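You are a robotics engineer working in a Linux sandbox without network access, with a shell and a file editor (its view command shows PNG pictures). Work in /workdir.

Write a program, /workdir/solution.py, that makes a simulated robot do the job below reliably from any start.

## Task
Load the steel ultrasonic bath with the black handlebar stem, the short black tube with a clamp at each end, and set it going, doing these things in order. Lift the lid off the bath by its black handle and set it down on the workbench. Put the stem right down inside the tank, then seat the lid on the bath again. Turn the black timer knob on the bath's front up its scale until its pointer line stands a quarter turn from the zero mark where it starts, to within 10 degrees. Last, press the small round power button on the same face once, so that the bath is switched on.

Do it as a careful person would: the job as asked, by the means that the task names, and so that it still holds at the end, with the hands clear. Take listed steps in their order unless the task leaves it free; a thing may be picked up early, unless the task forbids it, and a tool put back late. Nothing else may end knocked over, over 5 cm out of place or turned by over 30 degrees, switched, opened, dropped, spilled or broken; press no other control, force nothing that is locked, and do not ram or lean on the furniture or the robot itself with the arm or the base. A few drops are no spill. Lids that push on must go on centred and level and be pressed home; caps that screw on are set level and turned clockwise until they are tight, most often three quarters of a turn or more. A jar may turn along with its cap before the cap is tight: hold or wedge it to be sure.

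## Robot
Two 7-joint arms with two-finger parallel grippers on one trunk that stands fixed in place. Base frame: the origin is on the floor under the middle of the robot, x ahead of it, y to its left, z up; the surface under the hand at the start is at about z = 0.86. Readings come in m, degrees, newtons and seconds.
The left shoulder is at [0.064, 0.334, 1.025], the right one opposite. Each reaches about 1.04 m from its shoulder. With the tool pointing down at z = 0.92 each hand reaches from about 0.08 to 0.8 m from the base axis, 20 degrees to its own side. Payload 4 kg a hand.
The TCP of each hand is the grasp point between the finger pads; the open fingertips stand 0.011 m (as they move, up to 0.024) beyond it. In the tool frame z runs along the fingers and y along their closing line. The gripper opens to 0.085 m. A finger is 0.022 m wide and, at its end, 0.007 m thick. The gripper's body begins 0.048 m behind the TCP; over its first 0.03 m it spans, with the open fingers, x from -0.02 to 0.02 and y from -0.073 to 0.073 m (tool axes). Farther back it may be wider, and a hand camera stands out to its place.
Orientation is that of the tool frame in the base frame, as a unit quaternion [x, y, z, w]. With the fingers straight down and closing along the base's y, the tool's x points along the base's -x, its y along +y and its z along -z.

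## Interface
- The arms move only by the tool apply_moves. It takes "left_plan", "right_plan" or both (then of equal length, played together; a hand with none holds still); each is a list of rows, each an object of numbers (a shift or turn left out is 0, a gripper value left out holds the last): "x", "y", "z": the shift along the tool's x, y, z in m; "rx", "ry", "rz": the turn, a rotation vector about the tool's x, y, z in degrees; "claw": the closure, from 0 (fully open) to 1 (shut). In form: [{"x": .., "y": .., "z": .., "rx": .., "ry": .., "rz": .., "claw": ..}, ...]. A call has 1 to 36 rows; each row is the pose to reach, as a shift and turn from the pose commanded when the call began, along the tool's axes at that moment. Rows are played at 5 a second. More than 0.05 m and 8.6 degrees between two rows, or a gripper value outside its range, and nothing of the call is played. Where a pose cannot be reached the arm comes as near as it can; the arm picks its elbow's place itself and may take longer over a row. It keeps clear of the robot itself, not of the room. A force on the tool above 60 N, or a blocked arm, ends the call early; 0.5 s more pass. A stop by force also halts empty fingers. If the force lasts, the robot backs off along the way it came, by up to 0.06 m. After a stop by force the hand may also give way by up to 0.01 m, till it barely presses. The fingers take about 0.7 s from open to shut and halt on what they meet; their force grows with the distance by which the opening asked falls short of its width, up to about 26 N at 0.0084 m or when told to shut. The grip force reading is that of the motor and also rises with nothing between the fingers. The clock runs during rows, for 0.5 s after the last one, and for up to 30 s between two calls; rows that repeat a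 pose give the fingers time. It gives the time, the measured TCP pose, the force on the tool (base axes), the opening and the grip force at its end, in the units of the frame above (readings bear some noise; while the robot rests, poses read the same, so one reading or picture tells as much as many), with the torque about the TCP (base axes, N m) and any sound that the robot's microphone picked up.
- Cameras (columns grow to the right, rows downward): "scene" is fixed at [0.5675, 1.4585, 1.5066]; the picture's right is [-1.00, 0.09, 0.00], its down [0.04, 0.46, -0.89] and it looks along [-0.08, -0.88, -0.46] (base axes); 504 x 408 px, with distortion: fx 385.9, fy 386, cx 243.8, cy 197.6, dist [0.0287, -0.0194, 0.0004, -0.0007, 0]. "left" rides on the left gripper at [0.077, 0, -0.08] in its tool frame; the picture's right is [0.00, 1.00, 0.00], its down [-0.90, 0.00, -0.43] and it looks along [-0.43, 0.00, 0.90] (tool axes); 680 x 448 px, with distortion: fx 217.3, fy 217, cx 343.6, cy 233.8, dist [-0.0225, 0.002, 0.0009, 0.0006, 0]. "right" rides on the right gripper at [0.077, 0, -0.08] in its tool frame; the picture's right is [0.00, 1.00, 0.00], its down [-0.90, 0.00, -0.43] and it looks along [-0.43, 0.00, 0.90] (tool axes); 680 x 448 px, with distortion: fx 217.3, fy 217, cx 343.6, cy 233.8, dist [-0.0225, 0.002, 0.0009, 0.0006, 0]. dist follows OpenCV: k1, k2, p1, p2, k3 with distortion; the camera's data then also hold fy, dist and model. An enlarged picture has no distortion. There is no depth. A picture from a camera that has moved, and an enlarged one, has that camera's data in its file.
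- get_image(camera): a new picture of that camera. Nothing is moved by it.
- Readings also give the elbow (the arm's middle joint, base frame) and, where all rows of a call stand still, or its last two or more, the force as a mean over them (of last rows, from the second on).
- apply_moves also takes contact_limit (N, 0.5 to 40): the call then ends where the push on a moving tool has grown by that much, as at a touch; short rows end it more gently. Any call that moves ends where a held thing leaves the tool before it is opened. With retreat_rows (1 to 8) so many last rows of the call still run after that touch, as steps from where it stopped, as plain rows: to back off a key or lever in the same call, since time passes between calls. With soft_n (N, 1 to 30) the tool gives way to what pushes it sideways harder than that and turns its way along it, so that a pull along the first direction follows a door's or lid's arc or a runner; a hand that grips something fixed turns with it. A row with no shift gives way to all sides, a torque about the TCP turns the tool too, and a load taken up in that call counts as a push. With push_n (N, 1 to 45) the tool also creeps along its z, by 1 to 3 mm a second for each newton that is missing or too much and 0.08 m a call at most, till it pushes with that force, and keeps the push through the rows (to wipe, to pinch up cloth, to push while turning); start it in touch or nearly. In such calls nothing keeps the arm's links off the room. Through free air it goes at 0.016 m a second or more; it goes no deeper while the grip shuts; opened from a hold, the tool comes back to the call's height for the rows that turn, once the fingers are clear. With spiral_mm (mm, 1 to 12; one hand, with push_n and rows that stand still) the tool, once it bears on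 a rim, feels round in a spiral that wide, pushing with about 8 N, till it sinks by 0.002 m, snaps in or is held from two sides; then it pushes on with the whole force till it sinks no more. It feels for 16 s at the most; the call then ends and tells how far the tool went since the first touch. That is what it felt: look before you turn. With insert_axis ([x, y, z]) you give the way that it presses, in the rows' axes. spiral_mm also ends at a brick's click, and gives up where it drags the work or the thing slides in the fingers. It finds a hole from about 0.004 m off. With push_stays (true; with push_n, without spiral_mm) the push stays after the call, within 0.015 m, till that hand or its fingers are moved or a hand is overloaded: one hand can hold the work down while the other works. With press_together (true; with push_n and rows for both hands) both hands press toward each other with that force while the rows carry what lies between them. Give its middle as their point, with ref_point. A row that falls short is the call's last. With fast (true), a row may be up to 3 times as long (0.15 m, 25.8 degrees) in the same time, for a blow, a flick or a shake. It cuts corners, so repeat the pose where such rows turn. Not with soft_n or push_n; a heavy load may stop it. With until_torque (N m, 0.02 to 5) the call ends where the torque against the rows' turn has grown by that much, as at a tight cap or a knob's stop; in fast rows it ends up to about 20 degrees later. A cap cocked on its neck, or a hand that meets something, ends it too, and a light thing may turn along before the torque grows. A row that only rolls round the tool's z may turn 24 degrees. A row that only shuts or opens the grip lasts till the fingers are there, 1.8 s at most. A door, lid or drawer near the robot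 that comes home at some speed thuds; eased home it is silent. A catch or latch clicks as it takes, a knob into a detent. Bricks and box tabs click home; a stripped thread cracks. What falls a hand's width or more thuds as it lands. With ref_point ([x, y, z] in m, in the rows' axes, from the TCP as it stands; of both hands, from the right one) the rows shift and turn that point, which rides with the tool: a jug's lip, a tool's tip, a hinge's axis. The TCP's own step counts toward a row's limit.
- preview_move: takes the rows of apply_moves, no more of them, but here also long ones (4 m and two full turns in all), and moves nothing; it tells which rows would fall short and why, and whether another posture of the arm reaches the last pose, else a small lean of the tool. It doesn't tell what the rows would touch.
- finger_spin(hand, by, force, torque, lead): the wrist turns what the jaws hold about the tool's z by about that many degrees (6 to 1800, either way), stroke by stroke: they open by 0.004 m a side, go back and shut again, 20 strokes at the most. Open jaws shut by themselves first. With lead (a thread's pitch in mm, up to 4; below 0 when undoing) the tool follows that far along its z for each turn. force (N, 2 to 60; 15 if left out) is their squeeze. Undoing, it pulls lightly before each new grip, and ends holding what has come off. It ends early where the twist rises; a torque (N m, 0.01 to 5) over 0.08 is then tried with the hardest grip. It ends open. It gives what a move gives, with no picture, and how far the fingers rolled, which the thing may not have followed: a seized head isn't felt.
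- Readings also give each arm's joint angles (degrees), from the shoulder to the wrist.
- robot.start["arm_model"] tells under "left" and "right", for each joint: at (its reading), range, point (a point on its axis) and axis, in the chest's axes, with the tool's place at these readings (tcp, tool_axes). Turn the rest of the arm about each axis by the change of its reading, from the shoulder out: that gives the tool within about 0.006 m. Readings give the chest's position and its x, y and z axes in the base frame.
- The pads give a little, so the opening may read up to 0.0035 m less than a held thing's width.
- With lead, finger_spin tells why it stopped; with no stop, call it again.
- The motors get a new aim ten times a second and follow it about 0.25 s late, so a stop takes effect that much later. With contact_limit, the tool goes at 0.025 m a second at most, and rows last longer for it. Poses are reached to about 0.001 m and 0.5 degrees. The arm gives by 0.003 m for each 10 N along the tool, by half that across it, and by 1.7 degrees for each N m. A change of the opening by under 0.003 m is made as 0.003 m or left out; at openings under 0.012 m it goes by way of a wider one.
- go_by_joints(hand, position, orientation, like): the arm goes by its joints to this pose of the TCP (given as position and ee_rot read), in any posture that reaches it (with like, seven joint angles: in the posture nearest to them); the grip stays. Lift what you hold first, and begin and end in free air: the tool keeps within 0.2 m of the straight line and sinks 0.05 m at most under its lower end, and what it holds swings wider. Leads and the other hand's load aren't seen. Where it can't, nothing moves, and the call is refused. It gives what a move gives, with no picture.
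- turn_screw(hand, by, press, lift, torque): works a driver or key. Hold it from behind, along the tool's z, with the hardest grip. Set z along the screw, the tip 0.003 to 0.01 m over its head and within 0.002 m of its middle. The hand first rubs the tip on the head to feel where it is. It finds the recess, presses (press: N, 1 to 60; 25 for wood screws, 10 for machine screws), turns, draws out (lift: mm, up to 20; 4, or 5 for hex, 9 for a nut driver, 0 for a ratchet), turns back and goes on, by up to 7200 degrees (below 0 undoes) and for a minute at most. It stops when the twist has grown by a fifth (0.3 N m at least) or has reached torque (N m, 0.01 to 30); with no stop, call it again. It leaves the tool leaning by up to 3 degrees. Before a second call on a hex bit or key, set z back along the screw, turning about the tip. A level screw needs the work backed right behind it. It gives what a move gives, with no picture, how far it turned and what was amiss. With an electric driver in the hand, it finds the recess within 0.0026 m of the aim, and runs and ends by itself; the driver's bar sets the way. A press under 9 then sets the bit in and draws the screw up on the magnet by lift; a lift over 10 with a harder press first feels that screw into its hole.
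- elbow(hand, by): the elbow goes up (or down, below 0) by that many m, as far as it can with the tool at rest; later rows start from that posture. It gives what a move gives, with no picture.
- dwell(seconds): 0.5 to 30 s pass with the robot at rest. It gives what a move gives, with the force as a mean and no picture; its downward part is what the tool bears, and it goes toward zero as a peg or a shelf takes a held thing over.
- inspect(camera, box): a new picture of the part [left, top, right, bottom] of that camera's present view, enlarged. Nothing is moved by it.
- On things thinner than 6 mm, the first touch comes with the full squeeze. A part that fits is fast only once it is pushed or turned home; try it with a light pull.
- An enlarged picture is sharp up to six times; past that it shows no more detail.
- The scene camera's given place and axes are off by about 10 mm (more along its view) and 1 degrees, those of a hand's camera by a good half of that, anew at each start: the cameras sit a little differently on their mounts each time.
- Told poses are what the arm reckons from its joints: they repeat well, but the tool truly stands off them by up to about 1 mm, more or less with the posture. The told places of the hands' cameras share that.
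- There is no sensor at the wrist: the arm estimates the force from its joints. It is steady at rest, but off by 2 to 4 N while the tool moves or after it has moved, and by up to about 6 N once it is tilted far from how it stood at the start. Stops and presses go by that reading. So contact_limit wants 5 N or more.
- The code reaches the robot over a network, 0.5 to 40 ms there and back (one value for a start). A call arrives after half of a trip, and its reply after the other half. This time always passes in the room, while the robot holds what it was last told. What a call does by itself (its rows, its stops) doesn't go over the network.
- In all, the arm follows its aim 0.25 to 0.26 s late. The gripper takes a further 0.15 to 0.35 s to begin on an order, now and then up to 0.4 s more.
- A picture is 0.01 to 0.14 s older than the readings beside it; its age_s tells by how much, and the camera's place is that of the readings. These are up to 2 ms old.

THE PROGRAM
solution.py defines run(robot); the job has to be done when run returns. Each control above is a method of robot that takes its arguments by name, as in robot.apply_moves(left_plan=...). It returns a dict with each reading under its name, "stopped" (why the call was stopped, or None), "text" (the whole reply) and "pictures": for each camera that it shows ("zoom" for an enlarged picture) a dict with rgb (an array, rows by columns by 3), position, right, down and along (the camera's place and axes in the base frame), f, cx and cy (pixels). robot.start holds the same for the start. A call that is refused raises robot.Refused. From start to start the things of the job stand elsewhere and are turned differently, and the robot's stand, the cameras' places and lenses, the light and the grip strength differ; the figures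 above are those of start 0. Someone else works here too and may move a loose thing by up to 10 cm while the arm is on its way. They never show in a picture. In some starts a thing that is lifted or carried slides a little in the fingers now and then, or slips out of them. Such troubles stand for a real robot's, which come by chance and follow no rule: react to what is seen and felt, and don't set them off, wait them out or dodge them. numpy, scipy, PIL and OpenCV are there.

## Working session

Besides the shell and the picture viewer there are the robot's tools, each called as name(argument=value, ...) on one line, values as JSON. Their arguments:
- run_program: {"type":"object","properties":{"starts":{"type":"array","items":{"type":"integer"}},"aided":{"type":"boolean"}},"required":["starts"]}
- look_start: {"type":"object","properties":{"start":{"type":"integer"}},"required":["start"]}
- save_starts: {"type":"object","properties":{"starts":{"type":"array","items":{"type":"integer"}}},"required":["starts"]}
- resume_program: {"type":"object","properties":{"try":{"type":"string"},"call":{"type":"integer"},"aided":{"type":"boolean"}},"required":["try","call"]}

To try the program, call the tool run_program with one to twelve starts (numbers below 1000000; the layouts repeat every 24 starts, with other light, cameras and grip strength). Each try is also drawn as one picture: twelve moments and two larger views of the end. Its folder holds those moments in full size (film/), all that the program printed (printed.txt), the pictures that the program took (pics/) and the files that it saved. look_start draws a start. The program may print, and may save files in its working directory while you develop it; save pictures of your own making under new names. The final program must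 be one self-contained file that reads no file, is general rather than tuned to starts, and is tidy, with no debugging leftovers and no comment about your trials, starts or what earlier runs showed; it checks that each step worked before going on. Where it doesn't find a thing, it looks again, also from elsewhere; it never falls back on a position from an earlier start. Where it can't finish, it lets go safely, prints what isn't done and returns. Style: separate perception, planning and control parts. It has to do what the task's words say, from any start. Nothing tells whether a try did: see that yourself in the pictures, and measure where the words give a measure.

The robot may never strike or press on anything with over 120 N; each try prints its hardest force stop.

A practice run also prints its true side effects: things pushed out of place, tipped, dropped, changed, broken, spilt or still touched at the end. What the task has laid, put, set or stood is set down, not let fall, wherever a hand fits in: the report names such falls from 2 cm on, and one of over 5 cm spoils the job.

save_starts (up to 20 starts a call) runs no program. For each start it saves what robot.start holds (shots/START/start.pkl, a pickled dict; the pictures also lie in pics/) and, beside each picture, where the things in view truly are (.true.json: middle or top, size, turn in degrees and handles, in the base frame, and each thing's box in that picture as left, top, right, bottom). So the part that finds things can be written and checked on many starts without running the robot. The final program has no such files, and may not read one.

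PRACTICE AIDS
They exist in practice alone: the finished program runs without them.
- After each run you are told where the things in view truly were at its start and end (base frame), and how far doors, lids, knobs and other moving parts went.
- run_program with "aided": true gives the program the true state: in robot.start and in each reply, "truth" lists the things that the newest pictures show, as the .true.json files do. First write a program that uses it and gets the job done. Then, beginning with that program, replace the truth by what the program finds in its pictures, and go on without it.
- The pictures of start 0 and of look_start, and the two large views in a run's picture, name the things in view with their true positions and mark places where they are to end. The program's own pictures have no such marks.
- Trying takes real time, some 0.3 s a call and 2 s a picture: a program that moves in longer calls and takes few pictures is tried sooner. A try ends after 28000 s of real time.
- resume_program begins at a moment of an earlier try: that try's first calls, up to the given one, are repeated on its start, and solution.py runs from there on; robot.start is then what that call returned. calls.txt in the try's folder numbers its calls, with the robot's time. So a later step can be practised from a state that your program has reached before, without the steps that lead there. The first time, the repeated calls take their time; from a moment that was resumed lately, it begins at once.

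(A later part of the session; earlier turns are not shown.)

View /workdir/view/m_scene_0.png

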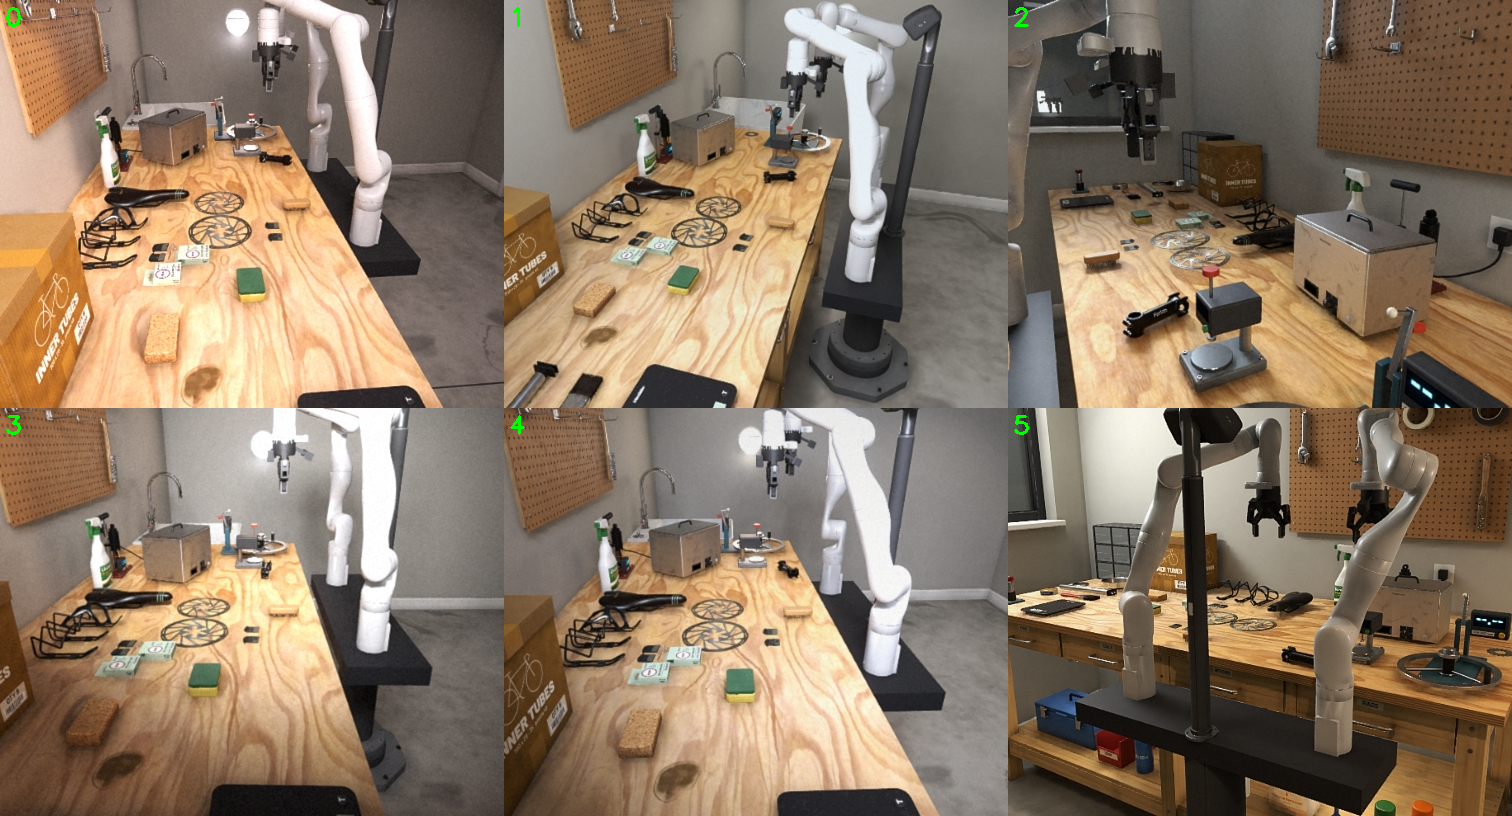

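View /workdir/view/m_right_0.png

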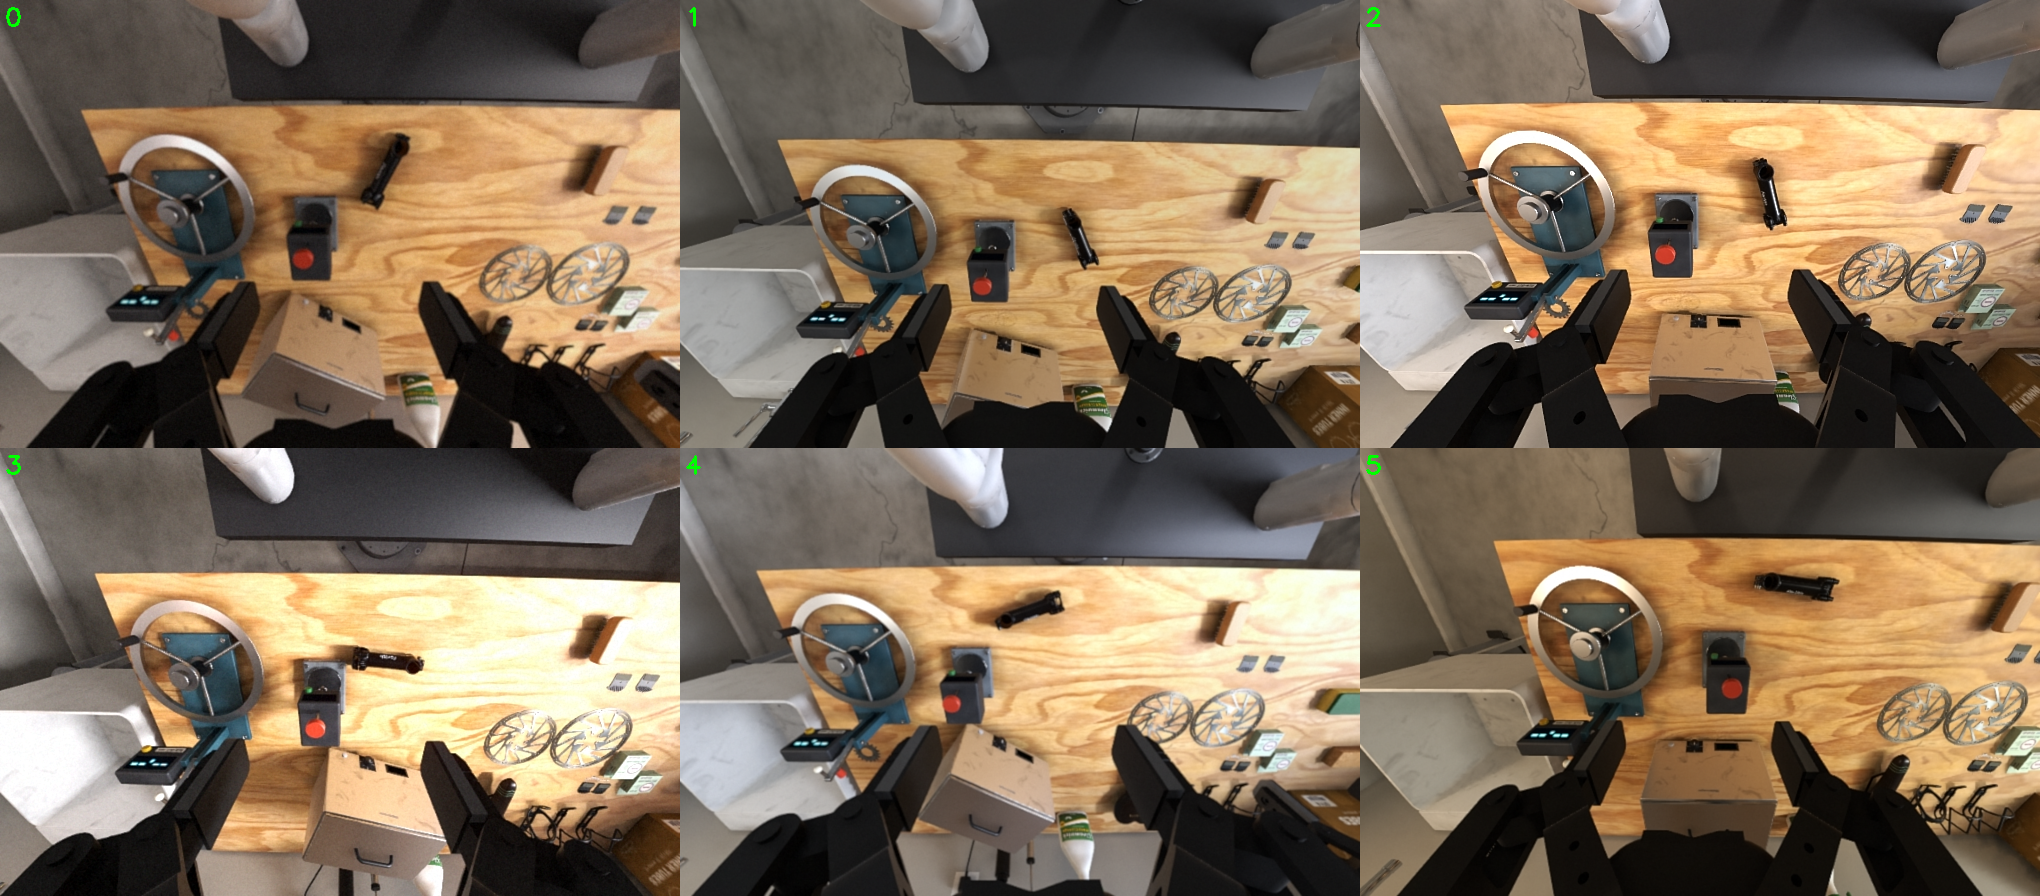

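View /workdir/view/m_scene_1.png

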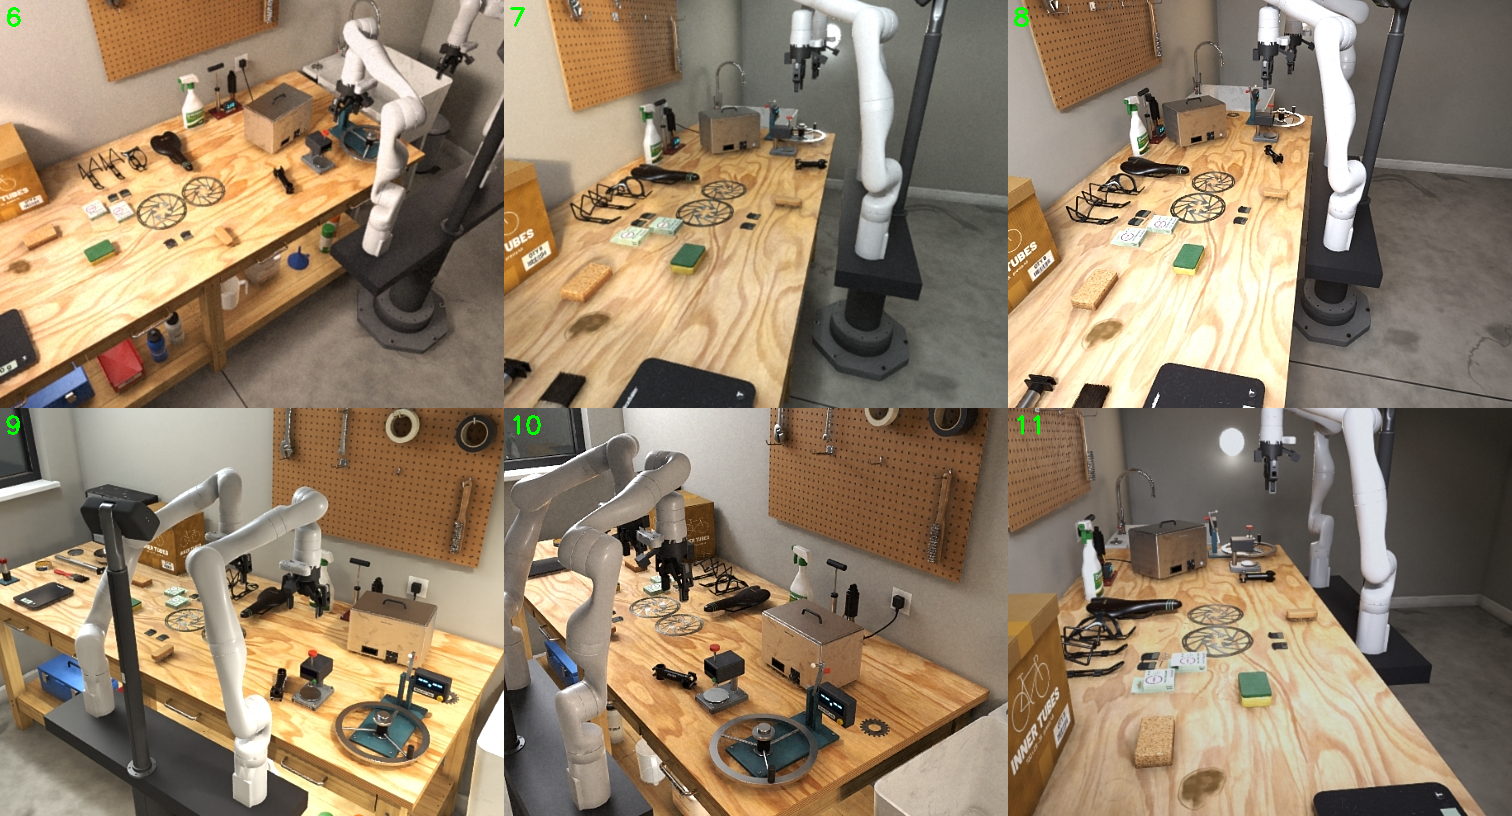

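View /workdir/view/m_right_1.png

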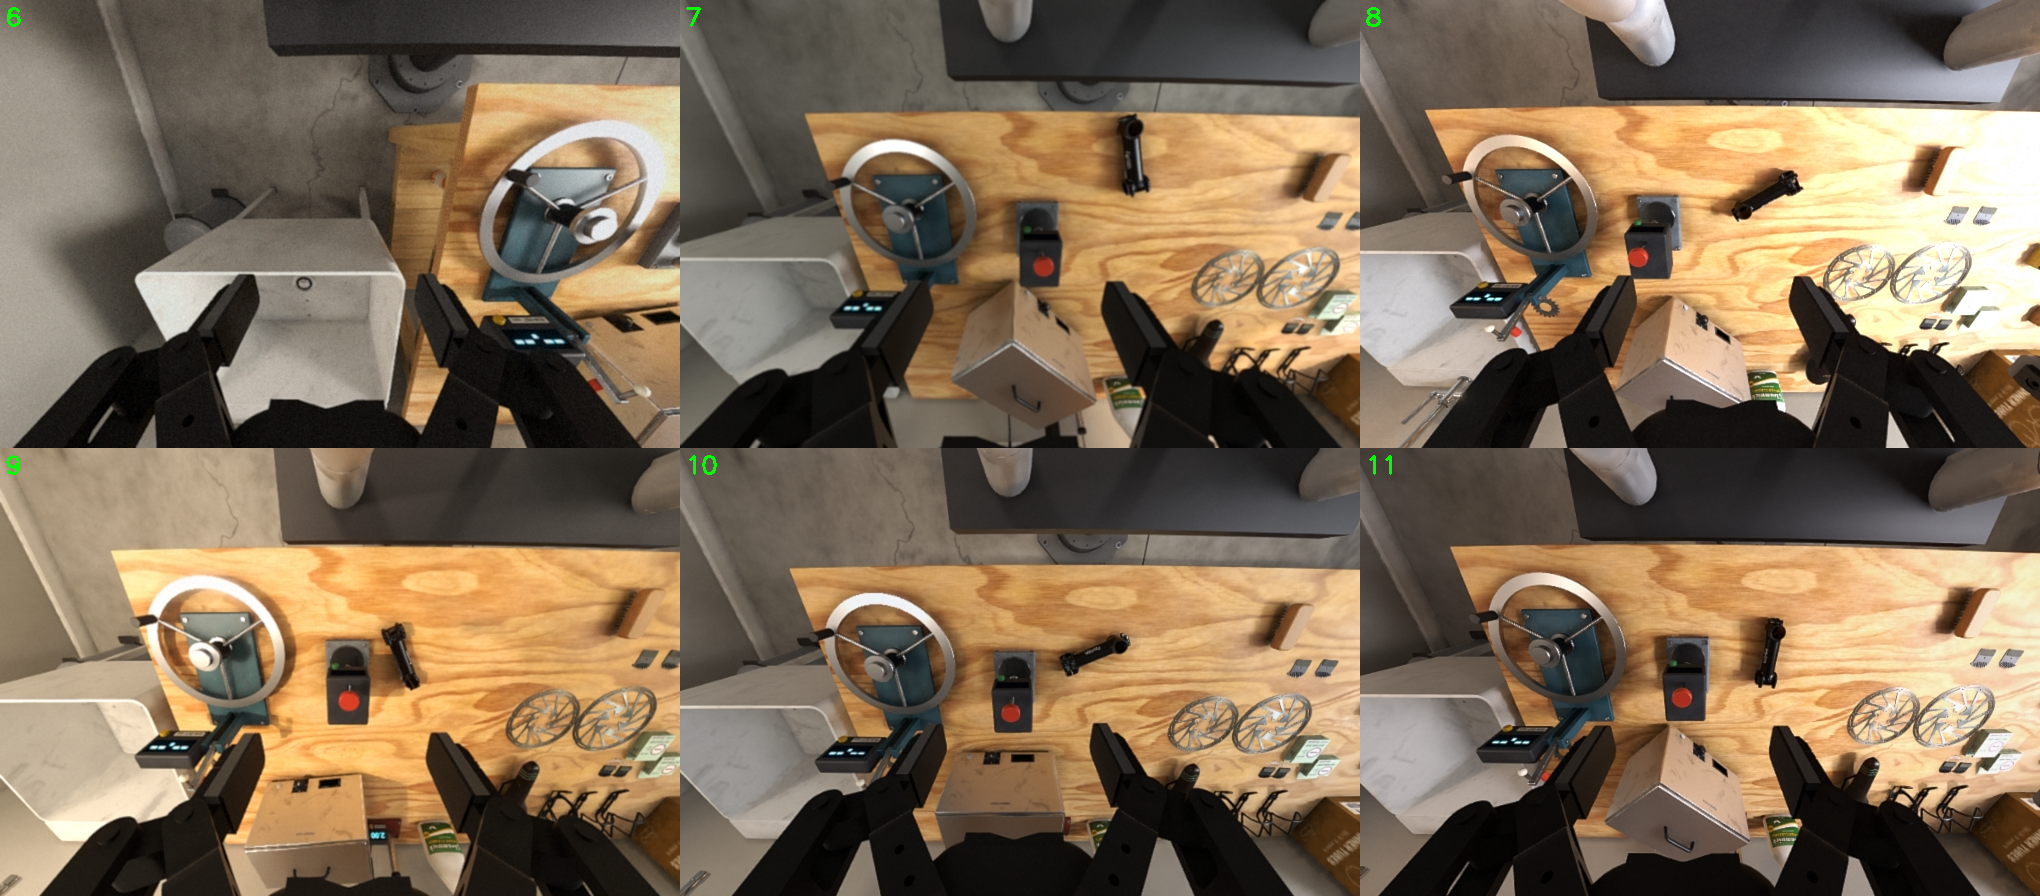

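View /workdir/view/m_scene_2.png

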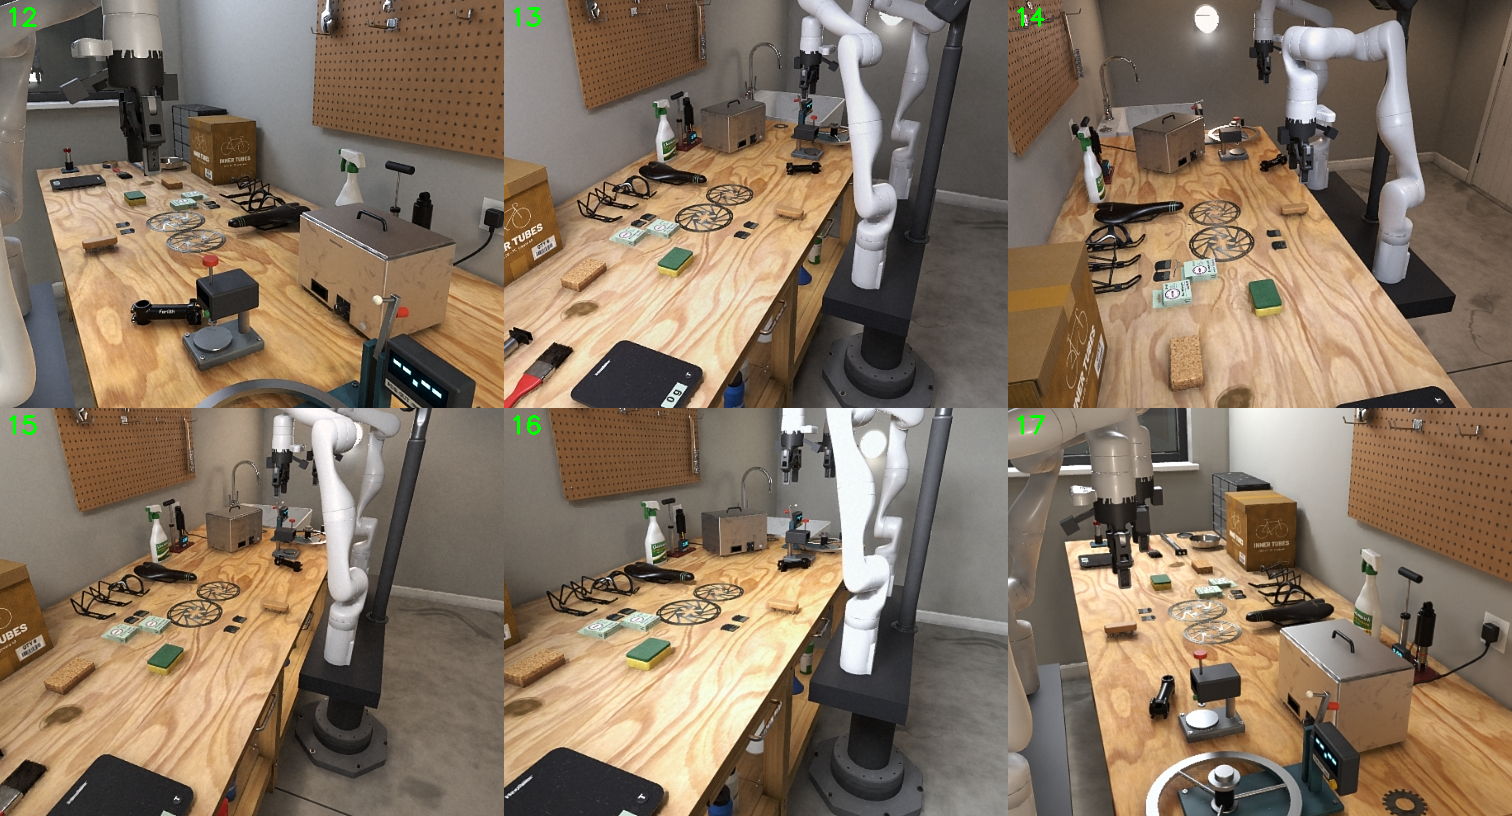

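View /workdir/view/m_scene_3.png

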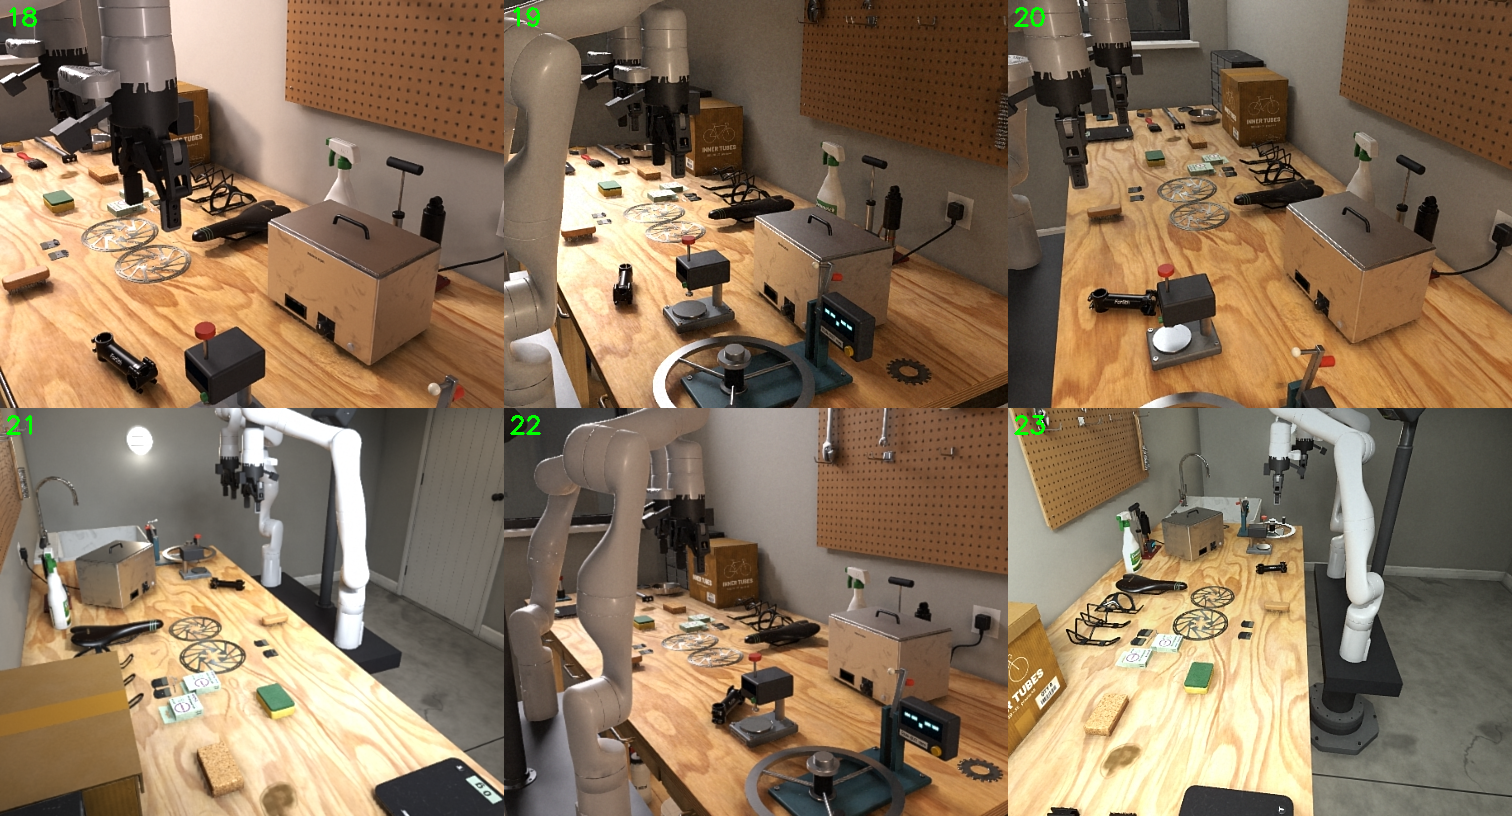

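```bash
cd /workdir; cat > dev/xlib.py <<'E'
import numpy as np, cv2, pickle, time
from scipy.spatial.transform import Rotation as Rot
def unit(v): v=np.asarray(v,float); return v/np.linalg.norm(v)
def frame(z,y):
    z=unit(z); y=unit(np.asarray(y,float)-z*np.dot(y,z)); return np.column_stack([np.cross(y,z),y,z])
def tool(heading,tilt,roll=0):
    return (Rot.from_euler('z',heading,degrees=True)*Rot.from_euler('y',180-tilt,degrees=True)*Rot.from_euler('z',roll,degrees=True)).as_matrix()
class X:
    def __init__(s,robot):
        s.r=robot; s.last=robot.start; s.n=0; s.truth={}; s.upd(robot.start)
    def upd(s,r):
        s.last=r
        t=r.get('truth')
        if t:
            for k in (t['things'] if isinstance(t,dict) and 'things' in t else t): s.truth[k['name']]=k
        return r
    def pose(s,h): return np.array(s.last[h+'_position']),Rot.from_quat(s.last[h+'_ee_rot']).as_matrix()
    def go(s,h,p,R=None,claw=None,step=0.04,**kw):
        for _ in range(4):
            p0,R0=s.pose(h)
            if R is None: R=R0
            d=R0.T@(np.array(p)-p0); rv=Rot.from_matrix(R0.T@R).as_rotvec(degrees=True)
            n=int(max(1,np.ceil(np.linalg.norm(d)/step),np.ceil(np.linalg.norm(rv)/7)))
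            rows=[]
            for i in range(1,min(n,36)+1):
                a=i/n; row=dict(zip(['x','y','z','rx','ry','rz'],map(float,np.r_[d*a,rv*a])))
                if claw is not None: row['claw']=claw
                rows.append(row)
            t=time.time()
            r=s.upd(s.r.apply_moves(**{h+'_plan':rows},**kw))
            p1,R1=s.pose(h)
            print('go',h,np.round(p,3),'err',np.round(p1-p,4),round(np.degrees(Rot.from_matrix(R1.T@R).magnitude()),2),r['stopped'],'F',r[h+'_force'],'w',r[h+'_width'],'q',r[h+'_joint angles'],'t',r['time_s'],list(r['pictures']))
            if n<=36 or r['stopped']: break
        return r
    def claw(s,h,c):
        r=s.upd(s.r.apply_moves(**{h+'_plan':[{'claw':c}]}))
        print('claw',c,r[h+'_width'],r[h+'_grip_force'],r[h+'_force']); return r
    def save(s,name,pic):
        cv2.imwrite(name+'.png',pic['rgb'][:,:,::-1]); pickle.dump(dict(pic=pic,truth=s.truth,read={k:v for k,v in s.last.items() if k!='pictures'}),open(name+'.pkl','wb'))
    def shot(s,cam,name):
        r=s.r.get_image(camera=cam); s.save(name,r['pictures'][cam]); return r['pictures'][cam]
    def zoom(s,cam,pic,p,half,name):
        u,v=proj(pic,p); H,W=pic['rgb'].shape[:2]
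        b=[int(max(0,u-half)),int(max(0,v-half*0.66)),int(min(W,u+half)),int(min(H,v+half*0.66))]
        r=s.r.inspect(camera=cam,box=b); z=r['pictures']['zoom']; s.save(name,z); print('zoom',b,z['rgb'].shape,{k:v for k,v in z.items() if k!='rgb'}); return z
def proj(c,p):
    d=np.asarray(p,float)-c['position']; z=d@c['along']; x=d@c['right']/z; y=d@c['down']/z
    k=c.get('dist',np.zeros(5)); r2=x*x+y*y; g=1+k[0]*r2+k[1]*r2*r2
    return c['f']*(x*g+2*k[2]*x*y+k[3]*(r2+2*x*x))+c['cx'], c.get('fy',c['f'])*(y*g+k[2]*(r2+2*y*y)+2*k[3]*x*y)+c['cy']
E
cat dev/xlib.py - > solution.py <<'E'
def run(robot):
    x=X(robot); print(robot.start['truth'] if 0 else '')
    T=x.truth; b=T['ultrasonic bath']; c=np.array(b['centre']); yaw=b['yaw']; hd=yaw+90
    ax=np.array([np.cos(np.radians(hd)),np.sin(np.radians(hd)),0])
    sc=robot.start['pictures']['scene']
    x.zoom('scene',sc,x.pose('right')[0]+[0,0,0.1],130,'z_grip')
    knob=np.array(T['ultrasonic bath timer knob']['centre'])
    x.zoom('scene',sc,knob,60,'z_sc_knob')
    x.go('right',[0.42,-0.24,1.25],tool(0,20))
    x.shot('right','a1')
    x.go('right',knob-ax*0.09+[0,0,0.2],tool(hd,35))
    x.go('right',knob-ax*0.08+[0,0,0.14],tool(hd,35))
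    p=x.shot('right','a2'); x.zoom('right',p,knob,110,'z_knob'); x.shot('scene','s2')
    x.go('right',knob-ax*0.09+[0,0,0.26],tool(hd,35))
    h=np.array(T['bath lid']['handles'][0])
    R=tool(hd,25,90)
    x.go('right',h+[0,0,0.06]-ax*0.05,tool(hd,30))
    p=x.shot('right','a3'); x.zoom('right',p,h,130,'z_handle')
    print(x.last['text'])
    print(robot.preview_move(right_plan=[{'z':0.02},{'x':-0.3}])['text'])
E
```

```text
(no output)
```

run_program(starts=[18], aided=true)

```text
start 18: the program ran to its end; ended at 10 s after 14 calls; force stops 0; side effects: none; picture: runs/003_start18/film.png
truly, at the start (base frame, m): bath lid middle [0.771, -0.241, 1.056], turned -89.0 degrees; plywood workbench top [0.65, 0.35, 0.86], turned -90.0 degrees; handlebar stem middle [0.355, -0.118, 0.881], turned -79.0 degrees; ultrasonic bath middle [0.771, -0.241, 0.95], turned -89.0 degrees; ultrasonic bath timer knob middle [0.675, -0.276, 0.892], turned to 0.0 degrees (shut 0.0, open 270.0); ultrasonic bath power button middle [0.682, -0.337, 0.886], slid to -0.0 (shut 0.0, open 0.002); thickness gauge plunger middle [0.4, -0.32, 1.01], slid to -0.0 (shut 0.0, open 0.03); thickness gauge power button middle [0.38, -0.342, 0.955], slid to -0.0 (shut 0.0, open 0.003); feeler arm middle [0.551, -0.58, 1.025], turned to 105.0 degrees (shut -3.0, open 105.0); nail brush middle [0.3, 0.25, 0.877], turned 0.0 degrees; run-out handwheel middle [0.367, -0.584, 0.895], turned to 60.0 degrees (shut 0.0, open 360.0); brake rotor middle [0.566, 0.175, 0.861], turned -90.0 degrees
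truly, at the end (base frame, m): bath lid middle [0.771, -0.241, 1.056], turned -89.0 degrees; plywood workbench top [0.65, 0.35, 0.86], turned -90.0 degrees; handlebar stem middle [0.355, -0.118, 0.881], turned -79.0 degrees; ultrasonic bath middle [0.771, -0.241, 0.95], turned -89.0 degrees; ultrasonic bath timer knob middle [0.675, -0.276, 0.892], turned to 0.0 degrees (shut 0.0, open 270.0); ultrasonic bath power button middle [0.682, -0.337, 0.886], slid to -0.0 (shut 0.0, open 0.002); shock pump handle middle [1.0, -0.18, 1.102], slid to 0.0 (shut 0.0, open 0.09); ultrasonic bath cord middle [0.987, -0.298, 0.914]; thickness gauge plunger middle [0.4, -0.32, 1.01], slid to -0.0 (shut 0.0, open 0.03); spray bottle trigger middle [0.98, 0.009, 1.085], turned to -0.0 degrees (shut 0.0, open 20.0); spray bottle middle [0.98, -0.028, 0.995], turned -90.0 degrees; feeler arm middle [0.551, -0.58, 1.025], turned to 105.0 degrees (shut -3.0, open 105.0); thickness gauge power button middle [0.38, -0.342, 0.955], slid to -0.0 (shut 0.0, open 0.003); ultrasonic bath plug middle [1.097, -0.39, 1.02], turned -90.0 degrees; nail brush middle [0.3, 0.25, 0.877], turned 0.0 degrees; brake rotor middle [0.566, 0.175, 0.861], turned -90.0 degrees
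truly, parts that move: ultrasonic bath timer knob turns from 0 (shut) to 270 (open) degrees: 0 at the start, 0 to 0 on the way, 0 at the end; ultrasonic bath power button slides from 0 (shut) to 2 (open) mm: -0 at the start, -0 to -0 on the way, -0 at the end; thickness gauge plunger slides from 0 (shut) to 30 (open) mm: -0 at the start, -0 to -0 on the way, -0 at the end; thickness gauge power button slides from 0 (shut) to 3 (open) mm: -0 at the start, -0 to -0 on the way, -0 at the end; feeler arm turns from -3 (shut) to 105 (open) degrees: 105 at the start, 105 to 105 on the way, 105 at the end; run-out handwheel turns from 0 (shut) to 360 (open) degrees: 60 at the start, 60 to 60 on the way, 60 at the end; shock pump handle slides from 0 (shut) to 90 (open) mm: 0 at the start, 0 to 0 on the way, 0 at the end; run-out zero button slides from 0 (shut) to 3 (open) mm: -0 at the start, -0 to -0 on the way, -0 at the end
'position': array([ 0.0975, -0.7952,  1.4639]), 'right': array([ 0.7986, -0.6018,  0.    ]), 'down': array([-0.24  , -0.3184, -0.9171]), 'along': array([ 0.5519,  0.7324, -0.3987]), 'f': 2132.2, 'cx': -89.1, 'cy': -301.1, 'age_s': 0.125}
go right [ 0.42 -0.24  1.25] err [-0.0006 -0.0008 -0.0005] 0.3 None F [-1.5, -0.6, 0.8] w 0.0851 q [104.2, -16.6, 58.6, 77.9, 28.4, 94.9, 141.5] t 2.2 []
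go right [ 0.585 -0.278  1.092] err [0.0009 0.0019 0.0005] 0.49 None F [0.1, -0.6, 0.0] w 0.0851 q [123.4, -23.1, 94.6, 102.0, 47.6, 49.3, 136.2] t 4.8 []
go right [ 0.595 -0.277  1.032] err [ 0.0003 -0.0012 -0.0002] 0.26 None F [1.9, -1.1, -0.2] w 0.0851 q [130.8, -25.8, 104.9, 108.5, 56.9, 41.2, 127.0] t 6.5 []
zoom [233, 119, 453, 264] (449, 680, 3) {'position': array([ 0.487 , -0.279 ,  1.0537]), 'right': array([-1.690e-02,  9.999e-01,  3.000e-04]), 'down': array([0.4946, 0.0081, 0.8691]), 'along': array([ 0.869 ,  0.0148, -0.4946]), 'f': 663.1, 'cx': 342.2, 'cy': 356.1, 'age_s': 0.037}
go right [ 0.585 -0.278  1.152] err [-0.0017  0.0004 -0.0002] 0.47 None F [0.6, -1.9, 0.5] w 0.0851 q [119.3, -21.6, 88.3, 93.8, 42.1, 57.7, 142.0] t 8.3 []
go right [ 0.721 -0.242  1.126] err [ 0.0007  0.0014 -0.0003] 0.31 None F [-0.6, -0.5, 0.9] w 0.0851 q [157.2, -40.3, 111.9, 63.1, 53.8, 72.5, 145.8] t 9.6 []
zoom [211, 163, 471, 335] (449, 680, 3) {'position': array([ 0.6158, -0.2416,  1.1565]), 'right': array([-0.0194,  0.9998, -0.0041]), 'down': array([0.5661, 0.0143, 0.8242]), 'along': array([ 0.8241,  0.0137, -0.5663]), 'f': 559.6, 'cx': 347.3, 'cy': 185.0, 'age_s': 0.034}
time_s: 9.6
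left_position: [0.3753, 0.0284, 1.2312]
left_ee_rot: [0.0, 1.0, 0.0, 0.0]
left_force: [0.6, 1.0, 1.0]
left_moment: [-0.23, 0.19, -0.03]
left_width: 0.0851
left_grip_force: 0.2
left_joint angles: [40.6, 20.5, -5.6, 46.8, 2.2, 112.7, 134.9]
left_elbow: [0.1751, 0.2379, 1.419]
right_position: [0.7217, -0.2405, 1.1257]
right_ee_rot: [-0.01, 0.966, 0.001, 0.257]
right_force: [-0.6, -0.5, 0.9]
right_moment: [0.05, 0.04, 0.03]
right_width: 0.0851
right_grip_force: 0.1
right_joint angles: [157.2, -40.3, 111.9, 63.1, 53.8, 72.5, 145.8]
right_elbow: [0.3122, -0.4202, 1.3499]
right joints allow a turn about the tool's z of: [340.0, -30.0]
chest position: [0.0002, 0.0, 1.0246]
chest axes: [[1.0, 0.0, 0.0], [0.0, 1.0, 0.0], [0.0, 0.0, 1.0]]
right hand would fall short: row 2 (row 2: joint 1 at its end (1 is at the shoulder); short by 0.208 m and 0.0 degrees; no clear posture reaches the last pose from here)
```

```bash
cd /workdir; ls runs/003_start18 runs/003_start18/pics; cat runs/003_start18/calls.txt | head -20; cat > dev/tile.py <<'E'
import sys,cv2,numpy as np
out=sys.argv[1]; cols=int(sys.argv[2]); w=int(sys.argv[3]); ims=[]
for f in sys.argv[4:]:
    im=cv2.imread(f)
    if im is None: print('missing',f); continue
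    h=int(w*0.66); s=min(w/im.shape[1],h/im.shape[0]); im=cv2.resize(im,None,fx=s,fy=s,interpolation=cv2.INTER_AREA if s<1 else cv2.INTER_CUBIC)
    c=np.zeros((h,w,3),np.uint8); c[:min(h,im.shape[0]),:min(w,im.shape[1])]=im[:h,:w]
    p=f.split('/'); cv2.putText(c,(p[1][-8:]+' ' if len(p)>2 else '')+p[-1][:-4],(3,14),0,0.45,(0,255,0),1); ims.append(c)
while len(ims)%cols: ims.append(np.zeros_like(ims[0]))
cv2.imwrite(out,np.vstack([np.hstack(ims[i:i+cols]) for i in range(0,len(ims),cols)]))
E
d=runs/003_start18; python3 dev/tile.py view/t.png 2 680 $d/z_grip.png $d/s2.png $d/a2.png $d/z_knob.png $d/a3.png $d/z_handle.png
```

```text
runs/003_start18:
a1.pkl
a1.png
a2.pkl
a2.png
a3.pkl
a3.png
calls.txt
film
film.png
pics
printed.txt
s2.pkl
s2.png
solution.py
z_grip.pkl
z_grip.png
z_handle.pkl
z_handle.png
z_knob.pkl
z_knob.png
z_sc_knob.pkl
z_sc_knob.png

runs/003_start18/pics:
000_left.json
000_left.png
000_right.json
000_right.png
000_scene.json
000_scene.png
001_zoom.json
001_zoom.png
002_zoom.json
002_zoom.png
004_right.json
004_right.png
008_right.json
008_right.png
009_zoom.json
009_zoom.png
010_scene.json
010_scene.png
013_right.json
013_right.png
014_zoom.json
014_zoom.png
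1 0.1 s inspect
2 0.2 s inspect
3 2.2 s apply_moves
4 2.2 s get_image
5 4.8 s apply_moves
6 6.5 s apply_moves
7 6.5 s get_image
8 6.6 s inspect
9 6.7 s get_image
10 8.3 s apply_moves
11 9.6 s apply_moves
12 9.6 s get_image
13 9.7 s inspect
14 9.8 s preview_move
```

View /workdir/view/t.png

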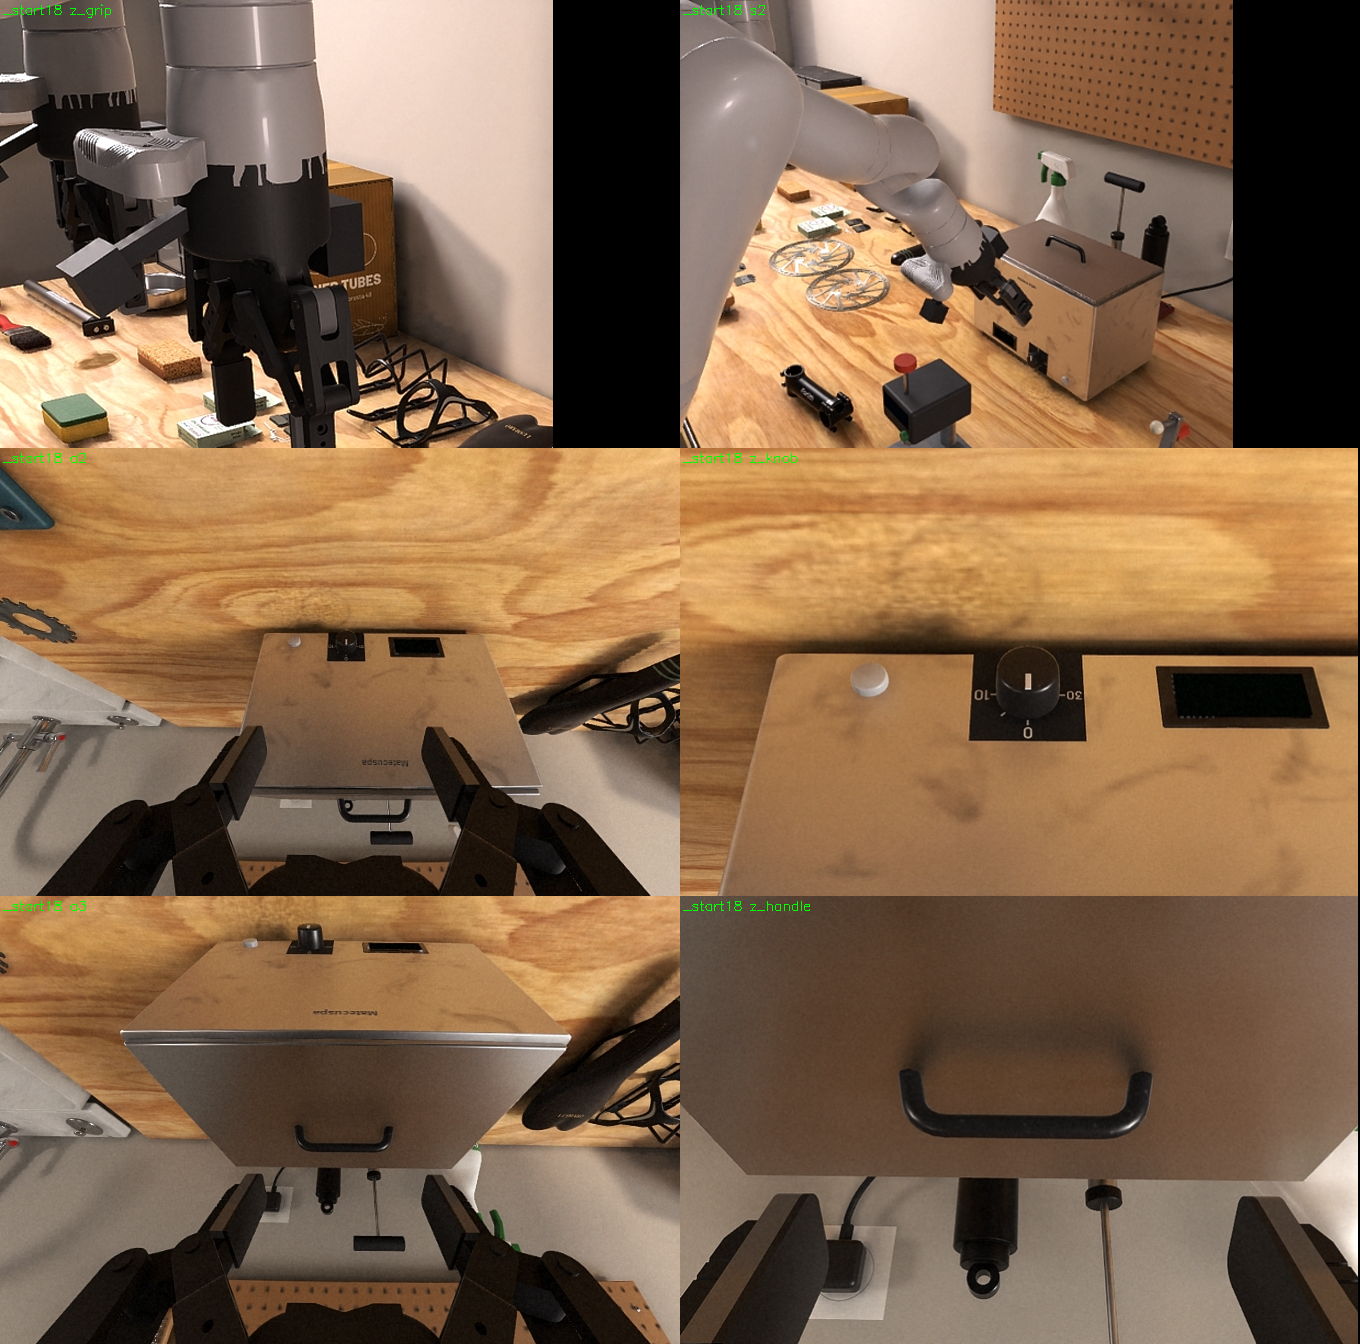

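```bash
cd /workdir; cat dev/xlib.py - > solution.py <<'E'
def run(robot):
    x=X(robot)
    T=x.truth; b=T['ultrasonic bath']; c=np.array(b['centre']); yaw=b['yaw']; hd=yaw+90
    ax=np.array([np.cos(np.radians(hd)),np.sin(np.radians(hd)),0])
    x.go('left',[0.3,0.35,1.25])
    h=np.array(T['bath lid']['handles'][0])
    R=tool(hd,22,90)
    x.go('right',[0.5,-0.24,1.2],tool(hd,10,45))
    x.go('right',h-R[:,2]*0.08,R,claw=0.55)
    p=x.shot('right','b0')
    x.go('right',h+R[:,2]*0.002,R,contact_limit=10)
    x.shot('right','b1')
    x.claw('right',1); 
    p=x.shot('right','b2')
    x.go('right',h+[0,0,0.06]-ax*0.0,R,step=0.01)
    print(robot.dwell(seconds=0.6)['right_force'])
    p=x.shot('scene','b3'); print(x.truth['bath lid'])
    x.go('right',[0.53,-0.08,1.12],R)
    x.go('right',[0.53,-0.08,0.93],R)
    x.go('right',[0.53,-0.08,0.87],R,contact_limit=6)
    x.shot('scene','b4'); print(x.truth['bath lid'])
    x.claw('right',0.55)
    p0,_=x.pose('right')
    x.go('right',p0-R[:,2]*0.06+[0,0,0.02],R)
    p=x.shot('right','b5');print(x.truth['bath lid'])
    x.go('right',[0.53,-0.15,1.15],tool(hd,10,45),claw=0)
    x.go('right',c+[0,0,0.19]-ax*0.07,tool(hd,20,0))
    x.shot('right','b6')
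    x.go('right',c+[0,0,0.17]+ax*0.06,tool(hd,30,0))
    x.shot('right','b7')
    x.go('right',c+[0,0,0.17]-ax*0.0,tool(hd,25,90))
    x.shot('right','b8')
    p=x.shot('scene','b9');x.zoom('scene',p,c+[0,0,0.05],130,'b10')
    s=np.array(T['handlebar stem']['centre'])
    x.go('right',[0.45,-0.15,1.15],tool(0,0,45))
    x.go('right',s+[0,0,0.12],tool(0,0,0))
    p=x.shot('right','b11');x.zoom('right',p,s,130,'b12')
    p=x.shot('scene','b13');x.zoom('scene',p,s,60,'b14')
    for k,v in x.truth.items(): print(v)
E
```

```text
(no output)
```

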